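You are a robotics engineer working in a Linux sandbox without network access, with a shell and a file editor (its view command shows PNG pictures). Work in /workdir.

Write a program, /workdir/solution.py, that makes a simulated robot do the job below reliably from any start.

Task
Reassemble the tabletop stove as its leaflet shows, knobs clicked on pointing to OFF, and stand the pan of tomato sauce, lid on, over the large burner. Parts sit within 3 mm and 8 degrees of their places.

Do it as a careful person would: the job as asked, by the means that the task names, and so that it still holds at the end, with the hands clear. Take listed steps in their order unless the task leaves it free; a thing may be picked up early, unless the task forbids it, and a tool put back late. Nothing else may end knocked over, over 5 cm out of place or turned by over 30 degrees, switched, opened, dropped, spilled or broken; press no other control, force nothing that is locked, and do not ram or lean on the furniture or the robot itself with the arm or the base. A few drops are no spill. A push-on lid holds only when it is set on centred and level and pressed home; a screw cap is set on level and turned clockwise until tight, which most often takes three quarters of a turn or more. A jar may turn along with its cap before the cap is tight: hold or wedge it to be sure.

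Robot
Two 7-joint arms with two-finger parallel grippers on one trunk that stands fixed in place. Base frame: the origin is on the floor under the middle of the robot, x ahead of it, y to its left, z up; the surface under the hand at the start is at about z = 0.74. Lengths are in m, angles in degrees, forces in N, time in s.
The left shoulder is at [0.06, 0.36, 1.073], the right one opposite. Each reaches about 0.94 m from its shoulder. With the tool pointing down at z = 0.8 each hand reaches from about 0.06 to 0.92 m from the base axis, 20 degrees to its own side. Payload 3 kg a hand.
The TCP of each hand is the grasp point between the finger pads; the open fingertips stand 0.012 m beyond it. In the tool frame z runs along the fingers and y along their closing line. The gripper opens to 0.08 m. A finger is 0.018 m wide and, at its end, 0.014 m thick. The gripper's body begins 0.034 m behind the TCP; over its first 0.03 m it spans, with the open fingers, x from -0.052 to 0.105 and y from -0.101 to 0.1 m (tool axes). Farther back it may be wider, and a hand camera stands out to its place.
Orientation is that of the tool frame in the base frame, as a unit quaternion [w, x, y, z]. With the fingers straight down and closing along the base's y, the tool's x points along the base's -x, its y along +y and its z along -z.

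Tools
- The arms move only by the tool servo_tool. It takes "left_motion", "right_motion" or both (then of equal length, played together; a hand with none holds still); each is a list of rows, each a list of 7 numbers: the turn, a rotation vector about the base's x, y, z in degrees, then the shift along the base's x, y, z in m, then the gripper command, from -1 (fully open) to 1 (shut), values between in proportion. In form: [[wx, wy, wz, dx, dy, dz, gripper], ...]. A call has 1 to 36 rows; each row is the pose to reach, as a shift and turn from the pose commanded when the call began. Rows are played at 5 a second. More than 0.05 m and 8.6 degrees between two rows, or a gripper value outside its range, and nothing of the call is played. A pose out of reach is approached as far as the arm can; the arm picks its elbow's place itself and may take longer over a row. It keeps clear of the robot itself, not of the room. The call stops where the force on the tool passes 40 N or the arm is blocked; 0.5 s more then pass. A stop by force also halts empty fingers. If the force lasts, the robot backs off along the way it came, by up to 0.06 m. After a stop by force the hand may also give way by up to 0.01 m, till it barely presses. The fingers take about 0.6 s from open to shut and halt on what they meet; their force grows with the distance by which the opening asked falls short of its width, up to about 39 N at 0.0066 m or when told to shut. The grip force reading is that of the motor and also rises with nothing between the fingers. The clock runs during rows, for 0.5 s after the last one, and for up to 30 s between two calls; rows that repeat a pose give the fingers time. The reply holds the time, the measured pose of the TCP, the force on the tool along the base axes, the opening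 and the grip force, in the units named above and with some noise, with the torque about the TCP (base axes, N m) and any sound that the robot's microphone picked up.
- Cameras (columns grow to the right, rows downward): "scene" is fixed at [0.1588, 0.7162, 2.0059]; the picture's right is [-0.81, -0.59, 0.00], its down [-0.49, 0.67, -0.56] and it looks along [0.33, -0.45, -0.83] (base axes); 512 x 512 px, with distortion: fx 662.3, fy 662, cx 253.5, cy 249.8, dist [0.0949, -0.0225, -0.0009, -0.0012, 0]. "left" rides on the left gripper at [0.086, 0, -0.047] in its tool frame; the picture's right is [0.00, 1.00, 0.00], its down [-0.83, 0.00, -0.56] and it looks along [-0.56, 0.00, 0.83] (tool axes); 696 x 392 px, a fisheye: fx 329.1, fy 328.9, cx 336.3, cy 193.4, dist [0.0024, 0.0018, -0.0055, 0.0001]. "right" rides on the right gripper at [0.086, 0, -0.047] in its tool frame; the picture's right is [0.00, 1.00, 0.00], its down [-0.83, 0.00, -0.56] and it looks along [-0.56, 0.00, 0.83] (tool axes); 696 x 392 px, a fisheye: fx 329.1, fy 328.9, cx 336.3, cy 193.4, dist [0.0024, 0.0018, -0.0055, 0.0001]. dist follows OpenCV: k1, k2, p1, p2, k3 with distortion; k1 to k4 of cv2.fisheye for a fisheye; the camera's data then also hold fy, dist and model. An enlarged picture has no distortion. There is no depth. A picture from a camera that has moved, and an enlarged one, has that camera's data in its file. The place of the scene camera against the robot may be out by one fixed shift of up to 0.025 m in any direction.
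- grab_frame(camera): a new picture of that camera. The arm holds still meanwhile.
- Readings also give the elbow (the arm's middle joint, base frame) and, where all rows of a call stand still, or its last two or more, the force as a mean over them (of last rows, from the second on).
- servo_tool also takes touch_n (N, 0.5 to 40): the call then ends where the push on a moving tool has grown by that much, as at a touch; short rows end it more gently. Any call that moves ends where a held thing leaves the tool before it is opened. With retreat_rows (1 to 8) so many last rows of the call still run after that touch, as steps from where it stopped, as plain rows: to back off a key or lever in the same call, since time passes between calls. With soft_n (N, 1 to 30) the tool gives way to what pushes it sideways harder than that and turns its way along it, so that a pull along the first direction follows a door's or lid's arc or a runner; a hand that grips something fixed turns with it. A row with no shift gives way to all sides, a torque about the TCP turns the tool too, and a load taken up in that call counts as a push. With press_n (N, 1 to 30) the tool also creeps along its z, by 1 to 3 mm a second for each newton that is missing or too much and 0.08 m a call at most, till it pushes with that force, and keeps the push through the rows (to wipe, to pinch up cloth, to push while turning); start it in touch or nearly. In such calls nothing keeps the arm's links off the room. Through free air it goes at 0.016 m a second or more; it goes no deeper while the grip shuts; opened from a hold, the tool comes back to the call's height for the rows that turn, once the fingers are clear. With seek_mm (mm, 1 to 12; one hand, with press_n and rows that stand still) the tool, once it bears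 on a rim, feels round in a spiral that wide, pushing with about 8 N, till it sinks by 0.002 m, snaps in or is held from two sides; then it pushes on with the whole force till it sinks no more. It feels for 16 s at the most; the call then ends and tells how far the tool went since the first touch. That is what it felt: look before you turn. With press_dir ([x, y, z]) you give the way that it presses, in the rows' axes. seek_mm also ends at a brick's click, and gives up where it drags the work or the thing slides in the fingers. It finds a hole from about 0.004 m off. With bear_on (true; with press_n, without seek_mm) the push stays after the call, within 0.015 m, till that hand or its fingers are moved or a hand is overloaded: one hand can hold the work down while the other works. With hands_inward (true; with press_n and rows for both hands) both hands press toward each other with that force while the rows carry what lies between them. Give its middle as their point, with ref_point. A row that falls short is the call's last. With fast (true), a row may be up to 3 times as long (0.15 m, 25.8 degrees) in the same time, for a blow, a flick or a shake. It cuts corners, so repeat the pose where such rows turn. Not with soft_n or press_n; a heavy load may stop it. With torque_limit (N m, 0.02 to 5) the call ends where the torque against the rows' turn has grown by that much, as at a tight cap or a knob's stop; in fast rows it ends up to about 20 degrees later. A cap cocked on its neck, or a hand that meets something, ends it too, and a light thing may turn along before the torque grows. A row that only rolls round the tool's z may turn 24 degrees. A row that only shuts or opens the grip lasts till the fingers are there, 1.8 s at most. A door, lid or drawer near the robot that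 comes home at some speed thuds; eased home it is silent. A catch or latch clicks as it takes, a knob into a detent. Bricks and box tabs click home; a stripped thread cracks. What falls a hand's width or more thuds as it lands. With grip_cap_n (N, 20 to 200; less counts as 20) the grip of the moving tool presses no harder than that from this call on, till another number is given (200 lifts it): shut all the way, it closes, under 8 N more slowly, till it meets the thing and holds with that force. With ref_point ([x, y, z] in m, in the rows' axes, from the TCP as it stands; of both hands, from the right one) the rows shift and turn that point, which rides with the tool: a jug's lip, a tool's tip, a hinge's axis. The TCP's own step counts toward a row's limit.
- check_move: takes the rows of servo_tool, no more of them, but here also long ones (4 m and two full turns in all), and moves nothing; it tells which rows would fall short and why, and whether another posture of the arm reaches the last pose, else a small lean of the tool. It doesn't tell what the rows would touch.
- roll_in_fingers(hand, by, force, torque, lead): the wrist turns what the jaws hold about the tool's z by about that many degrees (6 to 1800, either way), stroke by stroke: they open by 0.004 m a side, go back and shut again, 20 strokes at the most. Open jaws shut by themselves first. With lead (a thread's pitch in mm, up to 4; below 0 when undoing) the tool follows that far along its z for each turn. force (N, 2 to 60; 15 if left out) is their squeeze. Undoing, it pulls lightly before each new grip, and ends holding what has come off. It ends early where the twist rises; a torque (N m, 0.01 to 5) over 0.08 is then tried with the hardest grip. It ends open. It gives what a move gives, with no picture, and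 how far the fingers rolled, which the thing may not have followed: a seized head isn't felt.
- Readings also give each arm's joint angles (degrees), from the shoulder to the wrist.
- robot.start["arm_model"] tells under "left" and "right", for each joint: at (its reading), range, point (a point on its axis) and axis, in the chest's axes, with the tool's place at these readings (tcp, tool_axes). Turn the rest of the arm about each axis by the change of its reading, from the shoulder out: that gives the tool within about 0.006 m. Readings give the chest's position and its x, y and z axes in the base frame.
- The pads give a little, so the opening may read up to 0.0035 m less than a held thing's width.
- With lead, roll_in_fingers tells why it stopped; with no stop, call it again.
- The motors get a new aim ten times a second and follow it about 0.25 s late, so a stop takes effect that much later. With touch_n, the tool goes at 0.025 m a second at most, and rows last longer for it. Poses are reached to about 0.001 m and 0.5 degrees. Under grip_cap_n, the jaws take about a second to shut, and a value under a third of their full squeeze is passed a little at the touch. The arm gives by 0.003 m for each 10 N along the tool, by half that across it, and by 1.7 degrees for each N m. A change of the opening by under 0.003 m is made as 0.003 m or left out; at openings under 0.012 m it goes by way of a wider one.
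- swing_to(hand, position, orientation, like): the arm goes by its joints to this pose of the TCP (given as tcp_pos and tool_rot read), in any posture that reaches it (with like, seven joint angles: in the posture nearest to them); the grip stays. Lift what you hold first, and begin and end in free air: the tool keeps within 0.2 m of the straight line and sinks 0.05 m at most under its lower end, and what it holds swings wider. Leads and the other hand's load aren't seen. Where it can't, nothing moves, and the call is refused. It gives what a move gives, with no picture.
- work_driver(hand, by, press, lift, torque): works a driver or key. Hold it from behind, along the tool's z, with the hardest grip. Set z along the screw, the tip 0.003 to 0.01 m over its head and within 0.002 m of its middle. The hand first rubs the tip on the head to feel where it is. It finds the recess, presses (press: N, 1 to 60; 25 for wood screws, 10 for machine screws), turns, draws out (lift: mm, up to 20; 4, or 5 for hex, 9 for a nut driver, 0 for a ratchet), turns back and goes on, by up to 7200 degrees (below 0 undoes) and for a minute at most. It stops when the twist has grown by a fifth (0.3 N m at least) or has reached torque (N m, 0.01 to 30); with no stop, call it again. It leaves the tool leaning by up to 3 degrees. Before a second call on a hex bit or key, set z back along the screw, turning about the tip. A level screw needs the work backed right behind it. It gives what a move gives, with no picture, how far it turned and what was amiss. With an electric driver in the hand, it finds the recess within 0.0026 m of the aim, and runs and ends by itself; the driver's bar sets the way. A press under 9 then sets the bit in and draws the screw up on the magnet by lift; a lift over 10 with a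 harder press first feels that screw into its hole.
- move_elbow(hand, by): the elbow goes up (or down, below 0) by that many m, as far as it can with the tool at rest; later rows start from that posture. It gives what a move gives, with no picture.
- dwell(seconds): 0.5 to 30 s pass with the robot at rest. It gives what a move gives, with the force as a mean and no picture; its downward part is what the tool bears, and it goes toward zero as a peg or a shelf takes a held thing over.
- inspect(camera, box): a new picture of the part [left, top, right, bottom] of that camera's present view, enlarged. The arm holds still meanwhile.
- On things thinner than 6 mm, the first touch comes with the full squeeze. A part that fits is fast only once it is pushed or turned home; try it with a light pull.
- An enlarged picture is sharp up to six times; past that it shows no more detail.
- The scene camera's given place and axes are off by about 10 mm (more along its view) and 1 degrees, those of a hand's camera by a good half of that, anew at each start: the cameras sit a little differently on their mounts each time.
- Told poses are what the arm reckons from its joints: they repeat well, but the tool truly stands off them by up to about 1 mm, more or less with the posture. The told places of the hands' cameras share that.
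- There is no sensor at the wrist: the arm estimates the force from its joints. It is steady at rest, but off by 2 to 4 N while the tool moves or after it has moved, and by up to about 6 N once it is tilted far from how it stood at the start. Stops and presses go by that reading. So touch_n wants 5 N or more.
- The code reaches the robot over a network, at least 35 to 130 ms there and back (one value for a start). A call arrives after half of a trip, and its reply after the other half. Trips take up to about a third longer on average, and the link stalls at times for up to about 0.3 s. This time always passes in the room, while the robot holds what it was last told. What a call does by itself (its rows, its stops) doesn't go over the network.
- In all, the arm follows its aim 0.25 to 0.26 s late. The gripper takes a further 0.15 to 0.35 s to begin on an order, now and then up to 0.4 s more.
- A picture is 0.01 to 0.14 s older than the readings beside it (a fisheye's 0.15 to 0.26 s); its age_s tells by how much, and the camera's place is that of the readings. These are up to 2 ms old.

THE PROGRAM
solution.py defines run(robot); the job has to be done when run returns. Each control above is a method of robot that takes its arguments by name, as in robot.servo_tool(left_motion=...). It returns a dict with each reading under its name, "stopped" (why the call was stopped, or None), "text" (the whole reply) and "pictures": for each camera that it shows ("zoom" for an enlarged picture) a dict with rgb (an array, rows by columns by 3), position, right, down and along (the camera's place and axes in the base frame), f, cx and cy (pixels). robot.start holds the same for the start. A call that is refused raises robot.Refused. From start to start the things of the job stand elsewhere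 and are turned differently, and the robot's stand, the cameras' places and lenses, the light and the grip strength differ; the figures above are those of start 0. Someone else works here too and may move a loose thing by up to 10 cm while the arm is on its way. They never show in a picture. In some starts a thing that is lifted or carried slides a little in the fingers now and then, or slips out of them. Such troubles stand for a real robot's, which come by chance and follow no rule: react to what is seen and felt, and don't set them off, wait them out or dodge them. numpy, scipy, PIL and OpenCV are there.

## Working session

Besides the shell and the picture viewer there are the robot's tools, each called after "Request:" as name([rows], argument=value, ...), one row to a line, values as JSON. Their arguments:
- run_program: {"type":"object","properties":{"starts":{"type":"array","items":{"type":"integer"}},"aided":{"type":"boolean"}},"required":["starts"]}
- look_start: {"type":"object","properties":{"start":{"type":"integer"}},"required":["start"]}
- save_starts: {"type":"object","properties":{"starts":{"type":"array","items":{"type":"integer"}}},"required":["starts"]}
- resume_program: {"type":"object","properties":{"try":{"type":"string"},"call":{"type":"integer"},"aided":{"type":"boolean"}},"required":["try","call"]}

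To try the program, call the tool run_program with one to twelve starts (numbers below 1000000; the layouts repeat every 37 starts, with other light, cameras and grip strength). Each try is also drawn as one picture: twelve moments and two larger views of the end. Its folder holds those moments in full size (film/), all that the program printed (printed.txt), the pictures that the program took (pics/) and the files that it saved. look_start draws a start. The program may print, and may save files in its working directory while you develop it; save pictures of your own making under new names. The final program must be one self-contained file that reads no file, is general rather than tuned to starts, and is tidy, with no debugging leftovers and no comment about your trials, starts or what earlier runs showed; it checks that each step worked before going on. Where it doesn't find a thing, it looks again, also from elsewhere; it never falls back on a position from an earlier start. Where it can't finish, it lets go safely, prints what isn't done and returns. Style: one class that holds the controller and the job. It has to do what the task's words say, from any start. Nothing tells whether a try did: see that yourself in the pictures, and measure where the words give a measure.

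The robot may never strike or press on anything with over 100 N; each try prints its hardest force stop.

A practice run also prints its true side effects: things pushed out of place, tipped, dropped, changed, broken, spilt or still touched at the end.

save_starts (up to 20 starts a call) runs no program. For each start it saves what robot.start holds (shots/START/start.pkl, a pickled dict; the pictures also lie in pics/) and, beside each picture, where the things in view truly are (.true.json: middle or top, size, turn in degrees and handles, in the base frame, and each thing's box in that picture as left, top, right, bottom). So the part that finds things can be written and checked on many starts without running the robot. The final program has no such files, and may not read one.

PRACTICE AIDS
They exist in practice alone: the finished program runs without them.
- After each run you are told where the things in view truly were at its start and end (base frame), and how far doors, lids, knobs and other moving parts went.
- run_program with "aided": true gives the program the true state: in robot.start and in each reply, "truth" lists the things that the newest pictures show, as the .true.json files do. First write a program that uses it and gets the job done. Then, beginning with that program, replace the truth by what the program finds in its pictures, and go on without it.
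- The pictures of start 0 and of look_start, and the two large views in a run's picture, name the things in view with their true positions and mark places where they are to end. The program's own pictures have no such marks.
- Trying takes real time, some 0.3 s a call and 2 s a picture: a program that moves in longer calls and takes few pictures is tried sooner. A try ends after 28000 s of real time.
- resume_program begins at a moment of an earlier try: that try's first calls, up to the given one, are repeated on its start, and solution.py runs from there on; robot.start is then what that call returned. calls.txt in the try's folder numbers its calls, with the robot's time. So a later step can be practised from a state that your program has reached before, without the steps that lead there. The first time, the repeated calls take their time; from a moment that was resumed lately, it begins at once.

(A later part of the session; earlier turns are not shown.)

Request:
run_program(starts=[323,324,325,326,327,328,329,330,331,332,333,334])

```text
start 323: the program ran to its end; ended at 797 s after 439 calls; force stops 0; side effects: none; picture: runs/047_start323/film.png
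truly, at the start (base frame, m): tabletop stove middle [0.594, -0.126, 0.779], turned -84.0 degrees; mixer tube middle [0.8, 0.097, 0.755], turned -54.0 degrees; large burner crown middle [0.723, 0.339, 0.749], turned -82.0 degrees; large flame cap middle [0.773, -0.135, 0.745], turned -95.0 degrees; pan stand middle [0.61, 0.198, 0.766], turned -86.0 degrees; mixer tube middle [0.781, 0.055, 0.755], turned -64.0 degrees; medium burner crown middle [0.925, 0.33, 0.749], turned -159.0 degrees; medium flame cap middle [0.768, -0.226, 0.745], turned -89.0 degrees; pan stand middle [0.834, 0.199, 0.766], turned -82.0 degrees; mixer tube middle [0.807, 0.005, 0.755], turned -98.0 degrees; small burner crown middle [0.824, 0.358, 0.749], turned -43.0 degrees; small flame cap middle [0.819, -0.313, 0.745], turned -85.0 degrees; pan stand middle [0.591, 0.401, 0.766], turned -74.0 degrees; small sauce pan middle [0.817, -0.507, 0.763], turned -91.0 degrees; pan lid middle [0.677, -0.45, 0.759], turned -90.0 degrees; control knob middle [0.533, -0.393, 0.752], turned -72.0 degrees
truly, at the end (base frame, m): tabletop stove middle [0.594, -0.126, 0.779], turned -84.0 degrees; large burner crown middle [0.603, 0.021, 0.815], turned -84.0 degrees; large flame cap middle [0.607, 0.022, 0.826], turned -89.0 degrees; pan stand middle [0.637, -0.268, 0.816], turned -85.0 degrees; medium burner crown middle [0.618, -0.124, 0.815], turned -84.0 degrees; medium flame cap middle [0.623, -0.123, 0.826], turned -83.0 degrees; pan stand middle [0.608, 0.021, 0.816], turned -84.0 degrees; small burner crown middle [0.631, -0.268, 0.815], turned -84.0 degrees; small flame cap middle [0.635, -0.268, 0.826], turned -89.0 degrees; pan stand middle [0.622, -0.124, 0.816], turned -85.0 degrees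; small sauce pan middle [0.586, 0.07, 0.864], turned 116.0 degrees; pan lid middle [0.61, 0.021, 0.9], turned -93.0 degrees; control knob middle [0.521, -0.134, 0.805], turned -85.0 degrees; control knob middle [0.506, 0.011, 0.805], turned -85.0 degrees; control knob middle [0.535, -0.278, 0.805], turned -85.0 degrees; jar lid middle [0.57, 0.603, 0.747], turned -90.0 degrees
The stove is assembled and the lidded pan stands on it.

start 324: the program ran to its end; ended at 744 s after 412 calls; force stops 0; side effects: none; picture: runs/047_start324/film.png
truly, at the start (base frame, m): tabletop stove middle [0.63, -0.098, 0.779], turned -87.0 degrees; mixer tube middle [0.837, -0.015, 0.755], turned -64.0 degrees; large burner crown middle [0.724, 0.284, 0.749], turned -94.0 degrees; large flame cap middle [0.801, -0.089, 0.745], turned -76.0 degrees; pan stand middle [0.564, 0.215, 0.766], turned -85.0 degrees; mixer tube middle [0.773, 0.042, 0.755], turned -97.0 degrees; medium burner crown middle [0.868, 0.335, 0.749], turned -140.0 degrees; medium flame cap middle [0.798, -0.179, 0.745], turned -93.0 degrees; pan stand middle [0.85, 0.203, 0.766], turned -90.0 degrees; mixer tube middle [0.773, 0.008, 0.755], turned -84.0 degrees; small burner crown middle [0.779, 0.361, 0.749], turned -18.0 degrees; small flame cap middle [0.816, -0.262, 0.745], turned -78.0 degrees; pan stand middle [0.566, 0.403, 0.766], turned -100.0 degrees; small sauce pan middle [0.877, -0.5, 0.762], turned -122.0 degrees; pan lid middle [0.677, -0.45, 0.759], turned -90.0 degrees; control knob middle [0.49, -0.359, 0.752], turned -102.0 degrees
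truly, at the end (base frame, m): tabletop stove middle [0.63, -0.098, 0.779], turned -87.0 degrees; large burner crown middle [0.649, 0.047, 0.815], turned -88.0 degrees; large flame cap middle [0.653, 0.047, 0.826], turned -124.0 degrees; pan stand middle [0.665, -0.241, 0.816], turned -88.0 degrees; medium burner crown middle [0.654, -0.098, 0.815], turned -88.0 degrees; medium flame cap middle [0.659, -0.098, 0.826], turned -101.0 degrees; pan stand middle [0.658, -0.097, 0.816], turned -88.0 degrees; small burner crown middle [0.661, -0.242, 0.815], turned -88.0 degrees; small flame cap middle [0.665, -0.242, 0.826], turned -96.0 degrees; pan stand middle [0.651, 0.048, 0.816], turned -88.0 degrees; small sauce pan middle [0.632, 0.099, 0.864], turned 113.0 degrees; pan lid middle [0.653, 0.048, 0.9], turned -86.0 degrees; control knob middle [0.556, -0.101, 0.805], turned -88.0 degrees; control knob middle [0.563, -0.246, 0.805], turned -88.0 degrees; control knob middle [0.55, 0.043, 0.805], turned -88.0 degrees; jar lid middle [0.57, 0.603, 0.747], turned -90.0 degrees
The stove is assembled and the lidded pan stands on it.

start 325: the program ran to its end; ended at 860 s after 473 calls; force stops 0; side effects: none; picture: runs/047_start325/film.png
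truly, at the start (base frame, m): tabletop stove middle [0.646, -0.116, 0.779], turned -90.0 degrees; mixer tube middle [0.779, 0.121, 0.755], turned -94.0 degrees; large burner crown middle [0.726, 0.343, 0.749], turned -70.0 degrees; large flame cap middle [0.807, -0.145, 0.745], turned -87.0 degrees; pan stand middle [0.599, 0.206, 0.766], turned -79.0 degrees; mixer tube middle [0.781, 0.062, 0.755], turned -88.0 degrees; medium burner crown middle [0.931, 0.305, 0.749], turned -135.0 degrees; medium flame cap middle [0.798, -0.237, 0.745], turned -95.0 degrees; pan stand middle [0.76, 0.215, 0.766], turned -94.0 degrees; mixer tube middle [0.785, -0.032, 0.755], turned -68.0 degrees; small burner crown middle [0.737, 0.429, 0.749], turned -7.0 degrees; small flame cap middle [0.79, -0.316, 0.745], turned -90.0 degrees; pan stand middle [0.577, 0.396, 0.766], turned -116.0 degrees; small sauce pan middle [0.861, -0.497, 0.762], turned -101.0 degrees; pan lid middle [0.674, -0.449, 0.759], turned -92.0 degrees; control knob middle [0.504, -0.392, 0.752], turned -113.0 degrees
truly, at the end (base frame, m): tabletop stove middle [0.646, -0.116, 0.779], turned -90.0 degrees; large burner crown middle [0.67, 0.029, 0.815], turned -90.0 degrees; large flame cap middle [0.675, 0.029, 0.826], turned -87.0 degrees; pan stand middle [0.675, -0.262, 0.816], turned -90.0 degrees; medium burner crown middle [0.67, -0.116, 0.815], turned -90.0 degrees; medium flame cap middle [0.675, -0.116, 0.826], turned -94.0 degrees; pan stand middle [0.675, -0.116, 0.816], turned -90.0 degrees; small burner crown middle [0.67, -0.261, 0.815], turned -90.0 degrees; small flame cap middle [0.674, -0.261, 0.826], turned -100.0 degrees; pan stand middle [0.674, 0.029, 0.816], turned -90.0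 degrees; small sauce pan middle [0.654, 0.079, 0.864], turned 110.0 degrees; pan lid middle [0.673, 0.027, 0.9], turned -92.0 degrees; control knob middle [0.572, -0.117, 0.805], turned -90.0 degrees; control knob middle [0.572, 0.028, 0.805], turned -90.0 degrees; control knob middle [0.573, -0.262, 0.805], turned -90.0 degrees; jar lid middle [0.57, 0.603, 0.747], turned -90.0 degrees
Setback: the stand slipped out of the fingers.
The stove is assembled and the lidded pan stands on it.

start 326: the program ran to its end; ended at 872 s after 480 calls; force stops 0; side effects: none; picture: runs/047_start326/film.png
truly, at the start (base frame, m): tabletop stove middle [0.602, -0.093, 0.779], turned -91.0 degrees; mixer tube middle [0.835, 0.045, 0.755], turned -121.0 degrees; large burner crown middle [0.655, 0.358, 0.749], turned -33.0 degrees; large flame cap middle [0.788, -0.116, 0.745], turned -105.0 degrees; pan stand middle [0.525, 0.218, 0.766], turned -100.0 degrees; mixer tube middle [0.752, -0.011, 0.755], turned -109.0 degrees; medium burner crown middle [0.787, 0.341, 0.749], turned -112.0 degrees; medium flame cap middle [0.781, -0.228, 0.745], turned -96.0 degrees; pan stand middle [0.79, 0.207, 0.766], turned -91.0 degrees; mixer tube middle [0.81, -0.035, 0.755], turned -106.0 degrees; small burner crown middle [0.894, 0.323, 0.749], turned -27.0 degrees; small flame cap middle [0.749, -0.319, 0.745], turned -94.0 degrees; pan stand middle [0.509, 0.398, 0.766], turned -84.0 degrees; small sauce pan middle [0.826, -0.507, 0.762], turned -91.0 degrees; pan lid middle [0.672, -0.474, 0.759], turned -91.0 degrees; control knob middle [0.49, -0.355, 0.752], turned -46.0 degrees
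truly, at the end (base frame, m): tabletop stove middle [0.602, -0.093, 0.779], turned -91.0 degrees; large burner crown middle [0.629, 0.052, 0.815], turned -91.0 degrees; large flame cap middle [0.633, 0.051, 0.826], turned -127.0 degrees; pan stand middle [0.626, -0.239, 0.816], turned -92.0 degrees; medium burner crown middle [0.625, -0.094, 0.815], turned -92.0 degrees; medium flame cap middle [0.629, -0.095, 0.826], turned -78.0 degrees; pan stand middle [0.633, 0.051, 0.816], turned -91.0 degrees; small burner crown middle [0.623, -0.239, 0.815], turned -93.0 degrees; small flame cap middle [0.628, -0.239, 0.826], turned -22.0 degrees; pan stand middle [0.629, -0.094, 0.816], turned -92.0 degrees; small sauce pan middle [0.616, 0.102, 0.864], turned 109.0 degrees; pan lid middle [0.635, 0.051, 0.9], turned -92.0 degrees; control knob middle [0.528, -0.092, 0.805], turned -91.0 degrees; control knob middle [0.531, 0.053, 0.805], turned -92.0 degrees; control knob middle [0.525, -0.237, 0.805], turned -92.0 degrees; jar lid middle [0.57, 0.603, 0.747], turned -90.0 degrees
Setback: the small cap slipped out of the fingers.
Setback: the small cap slipped out of the fingers.
The stove is assembled and the lidded pan stands on it.

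start 327: the program ran to its end; ended at 889 s after 475 calls; force stops 0; side effects: none; picture: runs/047_start327/film.png
truly, at the start (base frame, m): tabletop stove middle [0.636, -0.1, 0.779], turned -94.0 degrees; mixer tube middle [0.837, 0.064, 0.755], turned -88.0 degrees; large burner crown middle [0.665, 0.376, 0.749], turned -105.0 degrees; large flame cap middle [0.817, -0.124, 0.745], turned -87.0 degrees; pan stand middle [0.606, 0.205, 0.766], turned -88.0 degrees; mixer tube middle [0.833, -0.017, 0.755], turned -78.0 degrees; medium burner crown middle [0.88, 0.338, 0.749], turned -115.0 degrees; medium flame cap middle [0.8, -0.213, 0.745], turned -86.0 degrees; pan stand middle [0.756, 0.219, 0.766], turned -85.0 degrees; mixer tube middle [0.78, -0.042, 0.755], turned -80.0 degrees; small burner crown middle [0.802, 0.432, 0.749], turned -30.0 degrees; small flame cap middle [0.822, -0.291, 0.745], turned -79.0 degrees; pan stand middle [0.515, 0.385, 0.766], turned -88.0 degrees; small sauce pan middle [0.898, -0.489, 0.762], turned -112.0 degrees; pan lid middle [0.685, -0.468, 0.759], turned -92.0 degrees; control knob middle [0.45, -0.33, 0.752], turned -96.0 degrees
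truly, at the end (base frame, m): tabletop stove middle [0.636, -0.1, 0.779], turned -94.0 degrees; large burner crown middle [0.669, 0.043, 0.815], turned -94.0 degrees; large flame cap middle [0.674, 0.044, 0.826], turned -71.0 degrees; pan stand middle [0.655, -0.247, 0.816], turned -94.0 degrees; medium burner crown middle [0.66, -0.101, 0.815], turned -94.0 degrees; medium flame cap middle [0.665, -0.102, 0.826], turned -101.0 degrees; pan stand middle [0.672, 0.043, 0.816], turned -93.0 degrees; small burner crown middle [0.651, -0.246, 0.815], turned -94.0 degrees; small flame cap middle [0.655, -0.246, 0.826], turned -83.0 degrees; pan stand middle [0.664, -0.101, 0.816], turned -94.0 degrees; small sauce pan middle [0.658, 0.095, 0.864], turned 106.0 degrees; pan lid middle [0.673, 0.043, 0.9], turned -95.0 degrees; control knob middle [0.553, -0.24, 0.805], turned -94.0 degrees; control knob middle [0.571, 0.05, 0.805], turned -94.0 degrees; control knob middle [0.562, -0.095, 0.805], turned -93.0 degrees; screw band middle [0.58, 0.52, 0.75], turned -90.0 degrees
Setback: the pan is not where it should be.
The stove is assembled and the lidded pan stands on it.

start 328: the program ran to its end; ended at 921 s after 503 calls; force stops 0; side effects: none; picture: runs/047_start328/film.png
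truly, at the start (base frame, m): tabletop stove middle [0.645, -0.125, 0.779], turned -89.0 degrees; mixer tube middle [0.804, 0.065, 0.755], turned -84.0 degrees; large burner crown middle [0.707, 0.382, 0.749], turned -101.0 degrees; large flame cap middle [0.81, -0.135, 0.745], turned -90.0 degrees; pan stand middle [0.553, 0.193, 0.766], turned -88.0 degrees; mixer tube middle [0.827, 0.035, 0.755], turned -89.0 degrees; medium burner crown middle [0.918, 0.272, 0.749], turned -157.0 degrees; medium flame cap middle [0.804, -0.238, 0.745], turned -91.0 degrees; pan stand middle [0.719, 0.2, 0.766], turned -84.0 degrees; mixer tube middle [0.791, -0.018, 0.755], turned -125.0 degrees; small burner crown middle [0.822, 0.396, 0.749], turned -5.0 degrees; small flame cap middle [0.793, -0.314, 0.745], turned -93.0 degrees; pan stand middle [0.537, 0.374, 0.766], turned -71.0 degrees; small sauce pan middle [0.893, -0.523, 0.762], turned -99.0 degrees; pan lid middle [0.683, -0.471, 0.759], turned -83.0 degrees; control knob middle [0.434, -0.263, 0.752], turned -39.0 degrees
truly, at the end (base frame, m): tabletop stove middle [0.645, -0.125, 0.779], turned -89.0 degrees; large burner crown middle [0.667, 0.021, 0.815], turned -89.0 degrees; large flame cap middle [0.672, 0.022, 0.826], turned -120.0 degrees; pan stand middle [0.676, -0.268, 0.816], turned -89.0 degrees; medium burner crown middle [0.669, -0.125, 0.815], turned -90.0 degrees; medium flame cap middle [0.672, -0.125, 0.826], turned -131.0 degrees; pan stand middle [0.67, 0.02, 0.816], turned -90.0 degrees; small burner crown middle [0.67, -0.269, 0.815], turned -89.0 degrees; small flame cap middle [0.674, -0.269, 0.826], turned -93.0 degrees; pan stand middle [0.673, -0.124, 0.816], turned -89.0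 degrees; small sauce pan middle [0.652, 0.07, 0.864], turned 111.0 degrees; pan lid middle [0.672, 0.019, 0.9], turned -91.0 degrees; control knob middle [0.573, -0.271, 0.805], turned -90.0 degrees; control knob middle [0.569, 0.019, 0.805], turned -89.0 degrees; control knob middle [0.571, -0.126, 0.805], turned -89.0 degrees; jar lid middle [0.57, 0.603, 0.747], turned -90.0 degrees
Setback: the medium crown is not between the fingers.
Setback: the medium crown slipped out of the fingers.
Setback: the pan slipped out of the fingers.
Setback: the lid slipped out of the fingers.
The stove is assembled and the lidded pan stands on it.

start 329: the program ran to its end; ended at 783 s after 438 calls; force stops 0; side effects: none; picture: runs/047_start329/film.png
truly, at the start (base frame, m): tabletop stove middle [0.622, -0.102, 0.779], turned -84.0 degrees; mixer tube middle [0.788, 0.105, 0.755], turned -118.0 degrees; large burner crown middle [0.7, 0.38, 0.749], turned -94.0 degrees; large flame cap middle [0.806, -0.124, 0.745], turned -70.0 degrees; pan stand middle [0.576, 0.217, 0.766], turned -86.0 degrees; mixer tube middle [0.816, -0.056, 0.755], turned -120.0 degrees; medium burner crown middle [0.891, 0.259, 0.749], turned -158.0 degrees; medium flame cap middle [0.811, -0.208, 0.745], turned -94.0 degrees; pan stand middle [0.737, 0.218, 0.766], turned -89.0 degrees; mixer tube middle [0.797, 0.035, 0.755], turned -95.0 degrees; small burner crown middle [0.791, 0.325, 0.749], turned -14.0 degrees; small flame cap middle [0.813, -0.295, 0.745], turned -86.0 degrees; pan stand middle [0.582, 0.363, 0.766], turned -89.0 degrees; small sauce pan middle [0.86, -0.498, 0.762], turned -101.0 degrees; pan lid middle [0.677, -0.45, 0.759], turned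 -90.0 degrees; control knob middle [0.487, -0.373, 0.752], turned -96.0 degrees
truly, at the end (base frame, m): tabletop stove middle [0.622, -0.102, 0.779], turned -84.0 degrees; large burner crown middle [0.631, 0.044, 0.815], turned -84.0 degrees; large flame cap middle [0.636, 0.045, 0.826], turned -73.0 degrees; pan stand middle [0.663, -0.243, 0.816], turned -84.0 degrees; medium burner crown middle [0.645, -0.1, 0.815], turned -84.0 degrees; medium flame cap middle [0.65, -0.099, 0.826], turned -119.0 degrees; pan stand middle [0.635, 0.045, 0.816], turned -85.0 degrees; small burner crown middle [0.66, -0.243, 0.815], turned -85.0 degrees; small flame cap middle [0.664, -0.243, 0.826], turned -101.0 degrees; pan stand middle [0.649, -0.099, 0.816], turned -84.0 degrees; small sauce pan middle [0.612, 0.094, 0.864], turned 115.0 degrees; pan lid middle [0.636, 0.045, 0.9], turned -96.0 degrees; control knob middle [0.534, 0.035, 0.805], turned -85.0 degrees; control knob middle [0.548, -0.109, 0.805], turned -84.0 degrees; control knob middle [0.562, -0.253, 0.805], turned -84.0 degrees; jar lid middle [0.57, 0.603, 0.747], turned -90.0 degrees
The stove is assembled and the lidded pan stands on it.

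start 330: the program ran to its end; ended at 767 s after 430 calls; force stops 0; side effects: none; picture: runs/047_start330/film.png
truly, at the start (base frame, m): tabletop stove middle [0.59, -0.116, 0.779], turned -88.0 degrees; mixer tube middle [0.737, 0.048, 0.755], turned -59.0 degrees; large burner crown middle [0.717, 0.327, 0.749], turned -84.0 degrees; large flame cap middle [0.79, -0.136, 0.745], turned -75.0 degrees; pan stand middle [0.598, 0.207, 0.766], turned -86.0 degrees; mixer tube middle [0.822, 0.038, 0.755], turned -121.0 degrees; medium burner crown middle [0.824, 0.33, 0.749], turned -107.0 degrees; medium flame cap middle [0.751, -0.234, 0.745], turned -99.0 degrees; pan stand middle [0.805, 0.193, 0.766], turned -95.0 degrees; mixer tube middle [0.782, -0.051, 0.755], turned -63.0 degrees; small burner crown middle [0.735, 0.434, 0.749], turned -38.0 degrees; small flame cap middle [0.819, -0.252, 0.745], turned -82.0 degrees; pan stand middle [0.579, 0.393, 0.766], turned -72.0 degrees; small sauce pan middle [0.89, -0.506, 0.762], turned -109.0 degrees; pan lid middle [0.689, -0.441, 0.759], turned -88.0 degrees; control knob middle [0.547, -0.38, 0.752], turned -54.0 degrees
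truly, at the end (base frame, m): tabletop stove middle [0.59, -0.116, 0.779], turned -88.0 degrees; large burner crown middle [0.609, 0.031, 0.815], turned -88.0 degrees; large flame cap middle [0.614, 0.031, 0.826], turned -94.0 degrees; pan stand middle [0.624, -0.26, 0.816], turned -88.0 degrees; medium burner crown middle [0.613, -0.115, 0.815], turned -89.0 degrees; medium flame cap middle [0.618, -0.115, 0.826], turned -78.0 degrees; pan stand middle [0.613, 0.03, 0.816], turned -88.0 degrees; small burner crown middle [0.619, -0.26, 0.815], turned -88.0 degrees; small flame cap middle [0.623, -0.26, 0.826], turned -90.0 degrees; pan stand middle [0.617, -0.115, 0.816], turned -89.0 degrees; small sauce pan middle [0.592, 0.081, 0.864], turned 112.0 degrees; pan lid middle [0.613, 0.03, 0.9], turned -88.0 degrees; control knob middle [0.516, -0.118, 0.805], turned -88.0 degrees; control knob middle [0.521, -0.263, 0.805], turned -88.0 degrees; control knob middle [0.511, 0.027, 0.805], turned -89.0 degrees; jar lid middle [0.57, 0.603, 0.747], turned -90.0 degrees
Setback: the small crown slipped out of the fingers.
Setback: the stand slipped out of the fingers.
The stove is assembled and the lidded pan stands on it.

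start 331: the program ran to its end; ended at 745 s after 427 calls; force stops 0; side effects: none; picture: runs/047_start331/film.png
truly, at the start (base frame, m): tabletop stove middle [0.595, -0.097, 0.779], turned -93.0 degrees; mixer tube middle [0.821, 0.099, 0.755], turned -73.0 degrees; large burner crown middle [0.699, 0.384, 0.749], turned -95.0 degrees; large flame cap middle [0.771, -0.133, 0.745], turned -118.0 degrees; pan stand middle [0.565, 0.214, 0.766], turned -100.0 degrees; mixer tube middle [0.781, 0.074, 0.755], turned -83.0 degrees; medium burner crown middle [0.889, 0.238, 0.749], turned -145.0 degrees; medium flame cap middle [0.793, -0.229, 0.745], turned -118.0 degrees; pan stand middle [0.761, 0.21, 0.766], turned -94.0 degrees; mixer tube middle [0.748, -0.027, 0.755], turned -93.0 degrees; small burner crown middle [0.851, 0.401, 0.749], turned -1.0 degrees; small flame cap middle [0.757, -0.312, 0.745], turned -74.0 degrees; pan stand middle [0.583, 0.391, 0.766], turned -89.0 degrees; small sauce pan middle [0.848, -0.494, 0.762], turned -106.0 degrees; pan lid middle [0.674, -0.465, 0.759], turned -88.0 degrees; control knob middle [0.509, -0.398, 0.752], turned -68.0 degrees
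truly, at the end (base frame, m): tabletop stove middle [0.595, -0.097, 0.779], turned -93.0 degrees; large burner crown middle [0.627, 0.047, 0.815], turned -93.0 degrees; large flame cap middle [0.632, 0.046, 0.826], turned -121.0 degrees; pan stand middle [0.631, 0.046, 0.816], turned -94.0 degrees; medium burner crown middle [0.618, -0.098, 0.815], turned -93.0 degrees; medium flame cap middle [0.623, -0.098, 0.826], turned -111.0 degrees; pan stand middle [0.615, -0.243, 0.816], turned -93.0 degrees; small burner crown middle [0.611, -0.242, 0.815], turned -93.0 degrees; small flame cap middle [0.615, -0.243, 0.826], turned -76.0 degrees; pan stand middle [0.623, -0.099, 0.816], turned -93.0 degrees; small sauce pan middle [0.615, 0.098, 0.864], turned 107.0 degrees; pan lid middle [0.631, 0.046, 0.9], turned -91.0 degrees; control knob middle [0.521, -0.093, 0.805], turned -94.0 degrees; control knob middle [0.512, -0.237, 0.805], turned -93.0 degrees; control knob middle [0.529, 0.052, 0.805], turned -93.0 degrees; jar lid middle [0.57, 0.603, 0.747], turned -90.0 degrees
Setback: the stand slipped out of the fingers.
Setback: something has been moved.
The stove is assembled and the lidded pan stands on it.

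start 332: the program ran to its end; ended at 860 s after 489 calls; force stops 0; side effects: none; picture: runs/047_start332/film.png
truly, at the start (base frame, m): tabletop stove middle [0.605, -0.105, 0.779], turned -94.0 degrees; mixer tube middle [0.693, 0.151, 0.755], turned -73.0 degrees; large burner crown middle [0.617, 0.326, 0.749], turned -85.0 degrees; large flame cap middle [0.797, -0.083, 0.745], turned -68.0 degrees; pan stand middle [0.546, 0.208, 0.766], turned -93.0 degrees; mixer tube middle [0.815, 0.073, 0.755], turned -110.0 degrees; medium burner crown middle [0.913, 0.333, 0.749], turned -147.0 degrees; medium flame cap middle [0.799, -0.225, 0.745], turned -110.0 degrees; pan stand middle [0.812, 0.212, 0.766], turned -83.0 degrees; mixer tube middle [0.755, 0.063, 0.755], turned -83.0 degrees; small burner crown middle [0.73, 0.387, 0.749], turned -5.0 degrees; small flame cap middle [0.767, -0.3, 0.745], turned -90.0 degrees; pan stand middle [0.487, 0.376, 0.766], turned -76.0 degrees; small sauce pan middle [0.895, -0.491, 0.762], turned -117.0 degrees; pan lid middle [0.682, -0.451, 0.759], turned -91.0 degrees; control knob middle [0.429, -0.34, 0.752], turned -46.0 degrees
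truly, at the end (base frame, m): tabletop stove middle [0.605, -0.105, 0.779], turned -94.0 degrees; large burner crown middle [0.639, 0.039, 0.815], turned -93.0 degrees; large flame cap middle [0.643, 0.039, 0.826], turned -91.0 degrees; pan stand middle [0.624, -0.252, 0.816], turned -94.0 degrees; medium burner crown middle [0.629, -0.107, 0.815], turned -94.0 degrees; medium flame cap middle [0.633, -0.107, 0.826], turned -113.0 degrees; pan stand middle [0.643, 0.039, 0.816], turned -94.0 degrees; small burner crown middle [0.619, -0.251, 0.815], turned -94.0 degrees; small flame cap middle [0.623, -0.251, 0.826], turned -94.0 degrees; pan stand middle [0.633, -0.107, 0.816], turned -93.0 degrees; small sauce pan middle [0.627, 0.091, 0.864], turned 106.0 degrees; pan lid middle [0.643, 0.038, 0.9], turned -96.0 degrees; control knob middle [0.54, 0.045, 0.805], turned -94.0 degrees; control knob middle [0.531, -0.1, 0.805], turned -94.0 degrees; control knob middle [0.522, -0.245, 0.805], turned -94.0 degrees; jar lid middle [0.57, 0.603, 0.747], turned -90.0 degrees
Setback: the knob slipped out of the fingers.
Setback: the lid slipped out of the fingers.
The stove is assembled and the lidded pan stands on it.

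start 333: the program ran to its end; ended at 800 s after 442 calls; force stops 0; side effects: none; picture: runs/047_start333/film.png
truly, at the start (base frame, m): tabletop stove middle [0.613, -0.115, 0.779], turned -94.0 degrees; mixer tube middle [0.781, 0.072, 0.755], turned -96.0 degrees; large burner crown middle [0.707, 0.379, 0.749], turned -98.0 degrees; large flame cap middle [0.804, -0.128, 0.745], turned -94.0 degrees; pan stand middle [0.607, 0.212, 0.766], turned -79.0 degrees; mixer tube middle [0.803, -0.055, 0.755], turned -60.0 degrees; medium burner crown middle [0.914, 0.283, 0.749], turned -129.0 degrees; medium flame cap middle [0.785, -0.228, 0.745], turned -79.0 degrees; pan stand middle [0.762, 0.194, 0.766], turned -84.0 degrees; mixer tube middle [0.788, 0.001, 0.755], turned -116.0 degrees; small burner crown middle [0.85, 0.411, 0.749], turned -57.0 degrees; small flame cap middle [0.821, -0.312, 0.745], turned -98.0 degrees; pan stand middle [0.495, 0.39, 0.766], turned -82.0 degrees; small sauce pan middle [0.841, -0.489, 0.762], turned -96.0 degrees; pan lid middle [0.671, -0.462, 0.759], turned -91.0 degrees; control knob middle [0.49, -0.383, 0.752], turned -80.0 degrees
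truly, at the end (base frame, m): tabletop stove middle [0.613, -0.115, 0.779], turned -94.0 degrees; large burner crown middle [0.647, 0.028, 0.815], turned -94.0 degrees; large flame cap middle [0.651, 0.028, 0.826], turned -88.0 degrees; pan stand middle [0.631, -0.262, 0.816], turned -94.0 degrees; medium burner crown middle [0.637, -0.117, 0.815], turned -94.0 degrees; medium flame cap middle [0.641, -0.117, 0.826], turned -83.0 degrees; pan stand middle [0.65, 0.026, 0.816], turned -94.0 degrees; small burner crown middle [0.627, -0.262, 0.815], turned -94.0 degrees; small flame cap middle [0.632, -0.263, 0.826], turned -92.0 degrees; pan stand middle [0.642, -0.117, 0.816], turned -94.0 degrees; small sauce pan middle [0.636, 0.079, 0.864], turned 106.0 degrees; pan lid middle [0.651, 0.026, 0.9], turned -96.0 degrees; control knob middle [0.539, -0.11, 0.805], turned -94.0 degrees; control knob middle [0.549, 0.034, 0.805], turned -95.0 degrees; control knob middle [0.529, -0.255, 0.805], turned -94.0 degrees; jar lid middle [0.57, 0.603, 0.747], turned -90.0 degrees
Setback: the large crown is not between the fingers.
The stove is assembled and the lidded pan stands on it.

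start 334: the program ran to its end; ended at 799 s after 453 calls; force stops 0; side effects: none; picture: runs/047_start334/film.png
truly, at the start (base frame, m): tabletop stove middle [0.587, -0.126, 0.779], turned -90.0 degrees; mixer tube middle [0.737, 0.037, 0.755], turned -78.0 degrees; large burner crown middle [0.714, 0.334, 0.749], turned -74.0 degrees; large flame cap middle [0.788, -0.137, 0.745], turned -103.0 degrees; pan stand middle [0.611, 0.186, 0.766], turned -84.0 degrees; mixer tube middle [0.782, 0.076, 0.755], turned -111.0 degrees; medium burner crown middle [0.905, 0.33, 0.749], turned -125.0 degrees; medium flame cap middle [0.77, -0.238, 0.745], turned -71.0 degrees; pan stand middle [0.833, 0.191, 0.766], turned -69.0 degrees; mixer tube middle [0.825, -0.066, 0.755], turned -92.0 degrees; small burner crown middle [0.739, 0.434, 0.749], turned -54.0 degrees; small flame cap middle [0.794, -0.308, 0.745], turned -90.0 degrees; pan stand middle [0.568, 0.349, 0.766], turned -88.0 degrees; small sauce pan middle [0.881, -0.492, 0.762], turned -107.0 degrees; pan lid middle [0.684, -0.444, 0.759], turned -92.0 degrees; control knob middle [0.552, -0.39, 0.752], turned -47.0 degrees
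truly, at the end (base frame, m): tabletop stove middle [0.587, -0.126, 0.779], turned -90.0 degrees; large burner crown middle [0.609, 0.018, 0.815], turned -90.0 degrees; large flame cap middle [0.613, 0.018, 0.826], turned -102.0 degrees; pan stand middle [0.614, 0.019, 0.816], turned -89.0 degrees; medium burner crown middle [0.61, -0.126, 0.815], turned -90.0 degrees; medium flame cap middle [0.615, -0.126, 0.826], turned -71.0 degrees; pan stand middle [0.616, -0.271, 0.816], turned -90.0 degrees; small burner crown middle [0.612, -0.271, 0.815], turned -90.0 degrees; small flame cap middle [0.615, -0.271, 0.826], turned -90.0 degrees; pan stand middle [0.616, -0.126, 0.816], turned -90.0 degrees; small sauce pan middle [0.596, 0.07, 0.864], turned 110.0 degrees; pan lid middle [0.614, 0.019, 0.9], turned -92.0 degrees; control knob middle [0.512, 0.018, 0.805], turned -89.0 degrees; control knob middle [0.513, -0.127, 0.805], turned -90.0 degrees; control knob middle [0.514, -0.272, 0.805], turned -90.0 degrees; jar lid middle [0.57, 0.603, 0.747], turned -90.0 degrees
Setback: something has been moved.
The stove is assembled and the lidded pan stands on it.
```

```bash
cd /workdir && cat dev/ends.py && ls runs/047_start328 && cat runs/047_start328/printed.txt
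```

```text
"""Check 'truly at the end' rows: stove x y turn | 3 crowns x y turn | 3 caps x y | 3 stands x y turn | pan x y turn | lid x y | 3 knobs x y turn (mm)."""
import sys,numpy as np
for line in sys.stdin:
    if not line.strip(): continue
    n,*g=[np.array(s.split(),float) for s in line.split('|')]
    st,cr,cap,sd,pan,lid,kn=g; cr,cap,sd,kn=cr.reshape(3,3),cap.reshape(3,2),sd.reshape(3,3),kn.reshape(3,3)
    d=lambda a:np.array([np.cos(np.radians(a)),np.sin(np.radians(a))])
    def places(x,a): return np.array([st[:2]+x*d(a+90)+y*d(a+180) for y in (145,0,-145)])
    def off(p,P): return np.linalg.norm(p[:,None,:2]-P,axis=2).min(1)
    a=min(st[2]+np.linspace(-.5,.5,11),key=lambda a:(off(kn,places(-74,a))**2).sum())  # the told turn is rounded
    B=places(28,a); bowl=pan[:2]-54.2*d(pan[2]); c=cr[:,:2]+4.35*np.array([d(t+90) for t in cr[:,2]])
    print(int(n[0]),'mm: crown %.1f cap %.1f stand %.1f knob %.1f pan %.1f lid %.1f'%(np.linalg.norm(c-B,axis=1).max(),np.linalg.norm(cap-B,axis=1).max(),off(sd,B).max(),off(kn,places(-74,a)).max(),np.linalg.norm(bowl-B[0]),np.linalg.norm(lid-bowl)),
      '| deg: crown %.0f stand %.0f knob %.0f pan %.0f'%(abs(cr[:,2]-a).max(),abs(sd[:,2]-a).max(),abs(kn[:,2]-a).max(),abs(pan[2]-a-200)))
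calls.txt
film
film.png
pics
printed.txt
solution.py
Setback: the medium crown is not between the fingers.
Setback: the medium crown slipped out of the fingers.
Setback: the pan slipped out of the fingers.
Setback: the lid slipped out of the fingers.
The stove is assembled and the lidded pan stands on it.
```

View /workdir/runs/047_start328/film.png

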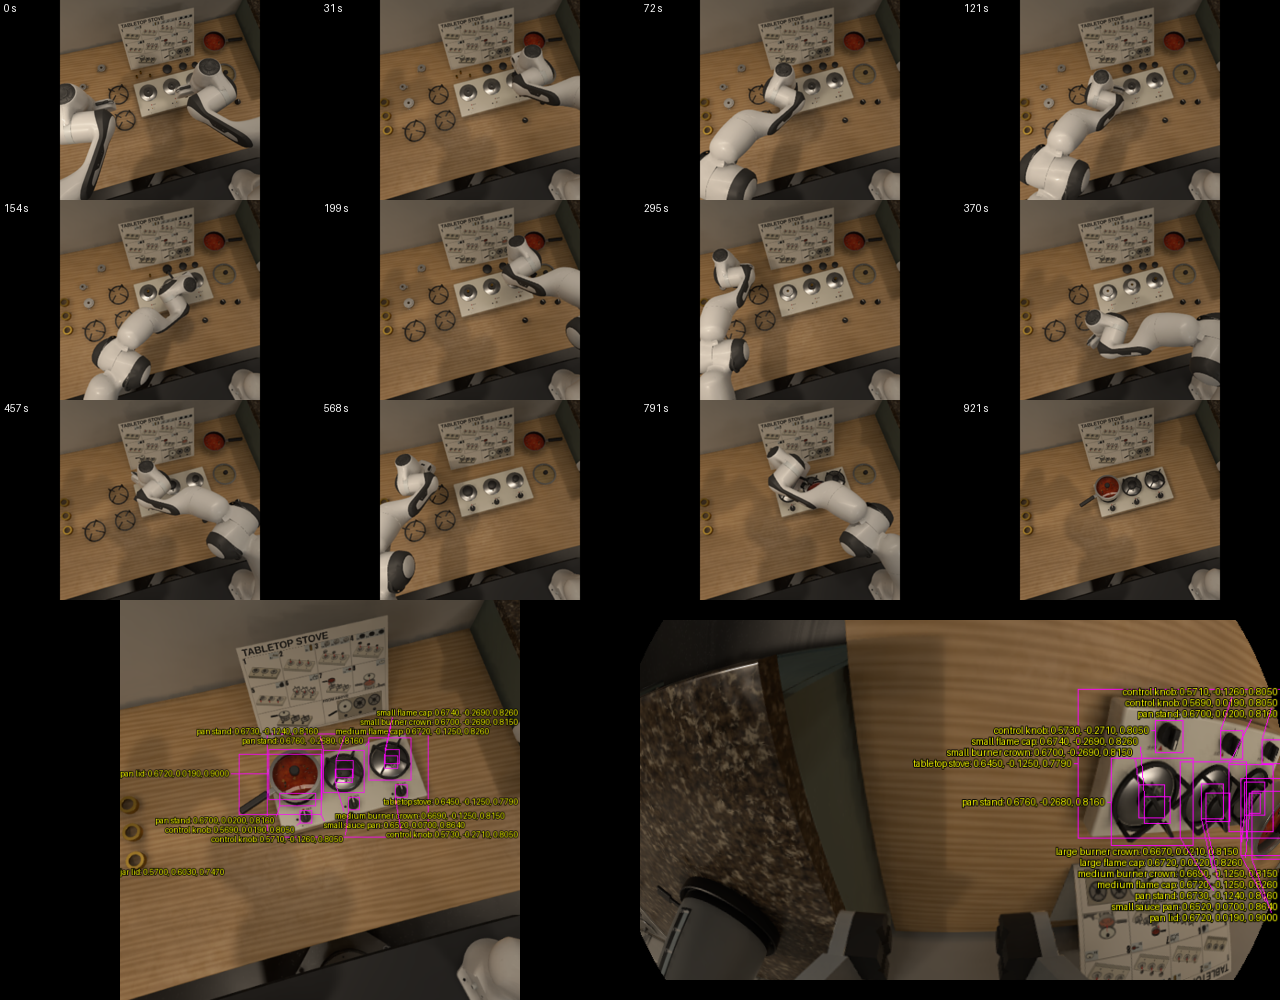

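```bash
cd /workdir && python3 dev/ends.py <<'E'
323|594 -126 -84|603 21 -84 618 -124 -84 631 -268 -84|607 22 623 -123 635 -268|637 -268 -85 608 21 -84 622 -124 -85|586 70 116|610 21|521 -134 -85 506 11 -85 535 -278 -85
324|630 -98 -87|649 47 -88 654 -98 -88 661 -242 -88|653 47 659 -98 665 -242|665 -241 -88 658 -97 -88 651 48 -88|632 99 113|653 48|556 -101 -88 563 -246 -88 550 43 -88
325|646 -116 -90|670 29 -90 670 -116 -90 670 -261 -90|675 29 675 -116 674 -261|675 -262 -90 675 -116 -90 674 29 -90|654 79 110|673 27|572 -117 -90 572 28 -90 573 -262 -90
326|602 -93 -91|629 52 -91 625 -94 -92 623 -239 -93|633 51 629 -95 628 -239|626 -239 -92 633 51 -91 629 -94 -92|616 102 109|635 51|528 -92 -91 531 53 -92 525 -237 -92
327|636 -100 -94|669 43 -94 660 -101 -94 651 -246 -94|674 44 665 -102 655 -246|655 -247 -94 672 43 -93 664 -101 -94|658 95 106|673 43|553 -240 -94 571 50 -94 562 -95 -93
328|645 -125 -89|667 21 -89 669 -125 -90 670 -269 -89|672 22 672 -125 674 -269|676 -268 -89 670 20 -90 673 -124 -89|652 70 111|672 19|573 -271 -90 569 19 -89 571 -126 -89
329|622 -102 -84|631 44 -84 645 -100 -84 660 -243 -85|636 45 650 -99 664 -243|663 -243 -84 635 45 -85 649 -99 -84|612 94 115|636 45|534 35 -85 548 -109 -84 562 -253 -84
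330|590 -116 -88|609 31 -88 613 -115 -89 619 -260 -88|614 31 618 -115 623 -260|624 -260 -88 613 30 -88 617 -115 -89|592 81 112|613 30|516 -118 -88 521 -263 -88 511 27 -89
331|595 -97 -93|627 47 -93 618 -98 -93 611 -242 -93|632 46 623 -98 615 -243|631 46 -94 615 -243 -93 623 -99 -93|615 98 107|631 46|521 -93 -94 512 -237 -93 529 52 -93
332|605 -105 -94|639 39 -93 629 -107 -94 619 -251 -94|643 39 633 -107 623 -251|624 -252 -94 643 39 -94 633 -107 -93|627 91 106|643 38|540 45 -94 531 -100 -94 522 -245 -94
333|613 -115 -94|647 28 -94 637 -117 -94 627 -262 -94|651 28 641 -117 632 -263|631 -262 -94 650 26 -94 642 -117 -94|636 79 106|651 26|539 -110 -94 549 34 -95 529 -255 -94
334|587 -126 -90|609 18 -90 610 -126 -90 612 -271 -90|613 18 615 -126 615 -271|614 19 -89 616 -271 -90 616 -126 -90|596 70 110|614 19|512 18 -89 513 -127 -90 514 -272 -90
E
```

```text
323 mm: crown 1.2 cap 1.6 stand 0.8 knob 0.8 pan 2.6 lid 0.4 | deg: crown 0 stand 1 knob 1 pan 0
324 mm: crown 2.2 cap 2.0 stand 0.7 knob 0.7 pan 2.0 lid 1.1 | deg: crown 1 stand 1 knob 1 pan 0
325 mm: crown 1.4 cap 2.0 stand 1.2 knob 1.1 pan 1.2 lid 1.2 | deg: crown 0 stand 0 knob 0 pan 0
326 mm: crown 0.9 cap 1.8 stand 1.3 knob 0.5 pan 1.1 lid 1.4 | deg: crown 2 stand 1 knob 1 pan 0
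327 mm: crown 0.6 cap 1.4 stand 1.1 knob 0.7 pan 0.1 lid 0.1 | deg: crown 0 stand 1 knob 1 pan 0
328 mm: crown 0.9 cap 1.9 stand 1.9 knob 0.1 pan 1.1 lid 0.7 | deg: crown 1 stand 1 knob 1 pan 0
329 mm: crown 1.2 cap 0.7 stand 1.0 knob 0.5 pan 1.1 lid 1.1 | deg: crown 0 stand 0 knob 0 pan 0
330 mm: crown 1.3 cap 1.4 stand 1.2 knob 0.6 pan 1.3 lid 1.0 | deg: crown 1 stand 1 knob 1 pan 0
331 mm: crown 1.5 cap 0.8 stand 0.8 knob 0.7 pan 0.7 lid 0.2 | deg: crown 0 stand 1 knob 1 pan 0
332 mm: crown 1.5 cap 1.4 stand 1.4 knob 0.7 pan 1.0 lid 1.4 | deg: crown 1 stand 1 knob 0 pan 0
333 mm: crown 0.8 cap 1.7 stand 1.9 knob 0.7 pan 0.9 lid 0.9 | deg: crown 0 stand 0 knob 1 pan 0
334 mm: crown 1.3 cap 1.4 stand 1.0 knob 0.4 pan 0.8 lid 0.5 | deg: crown 0 stand 0 knob 0 pan 0
```

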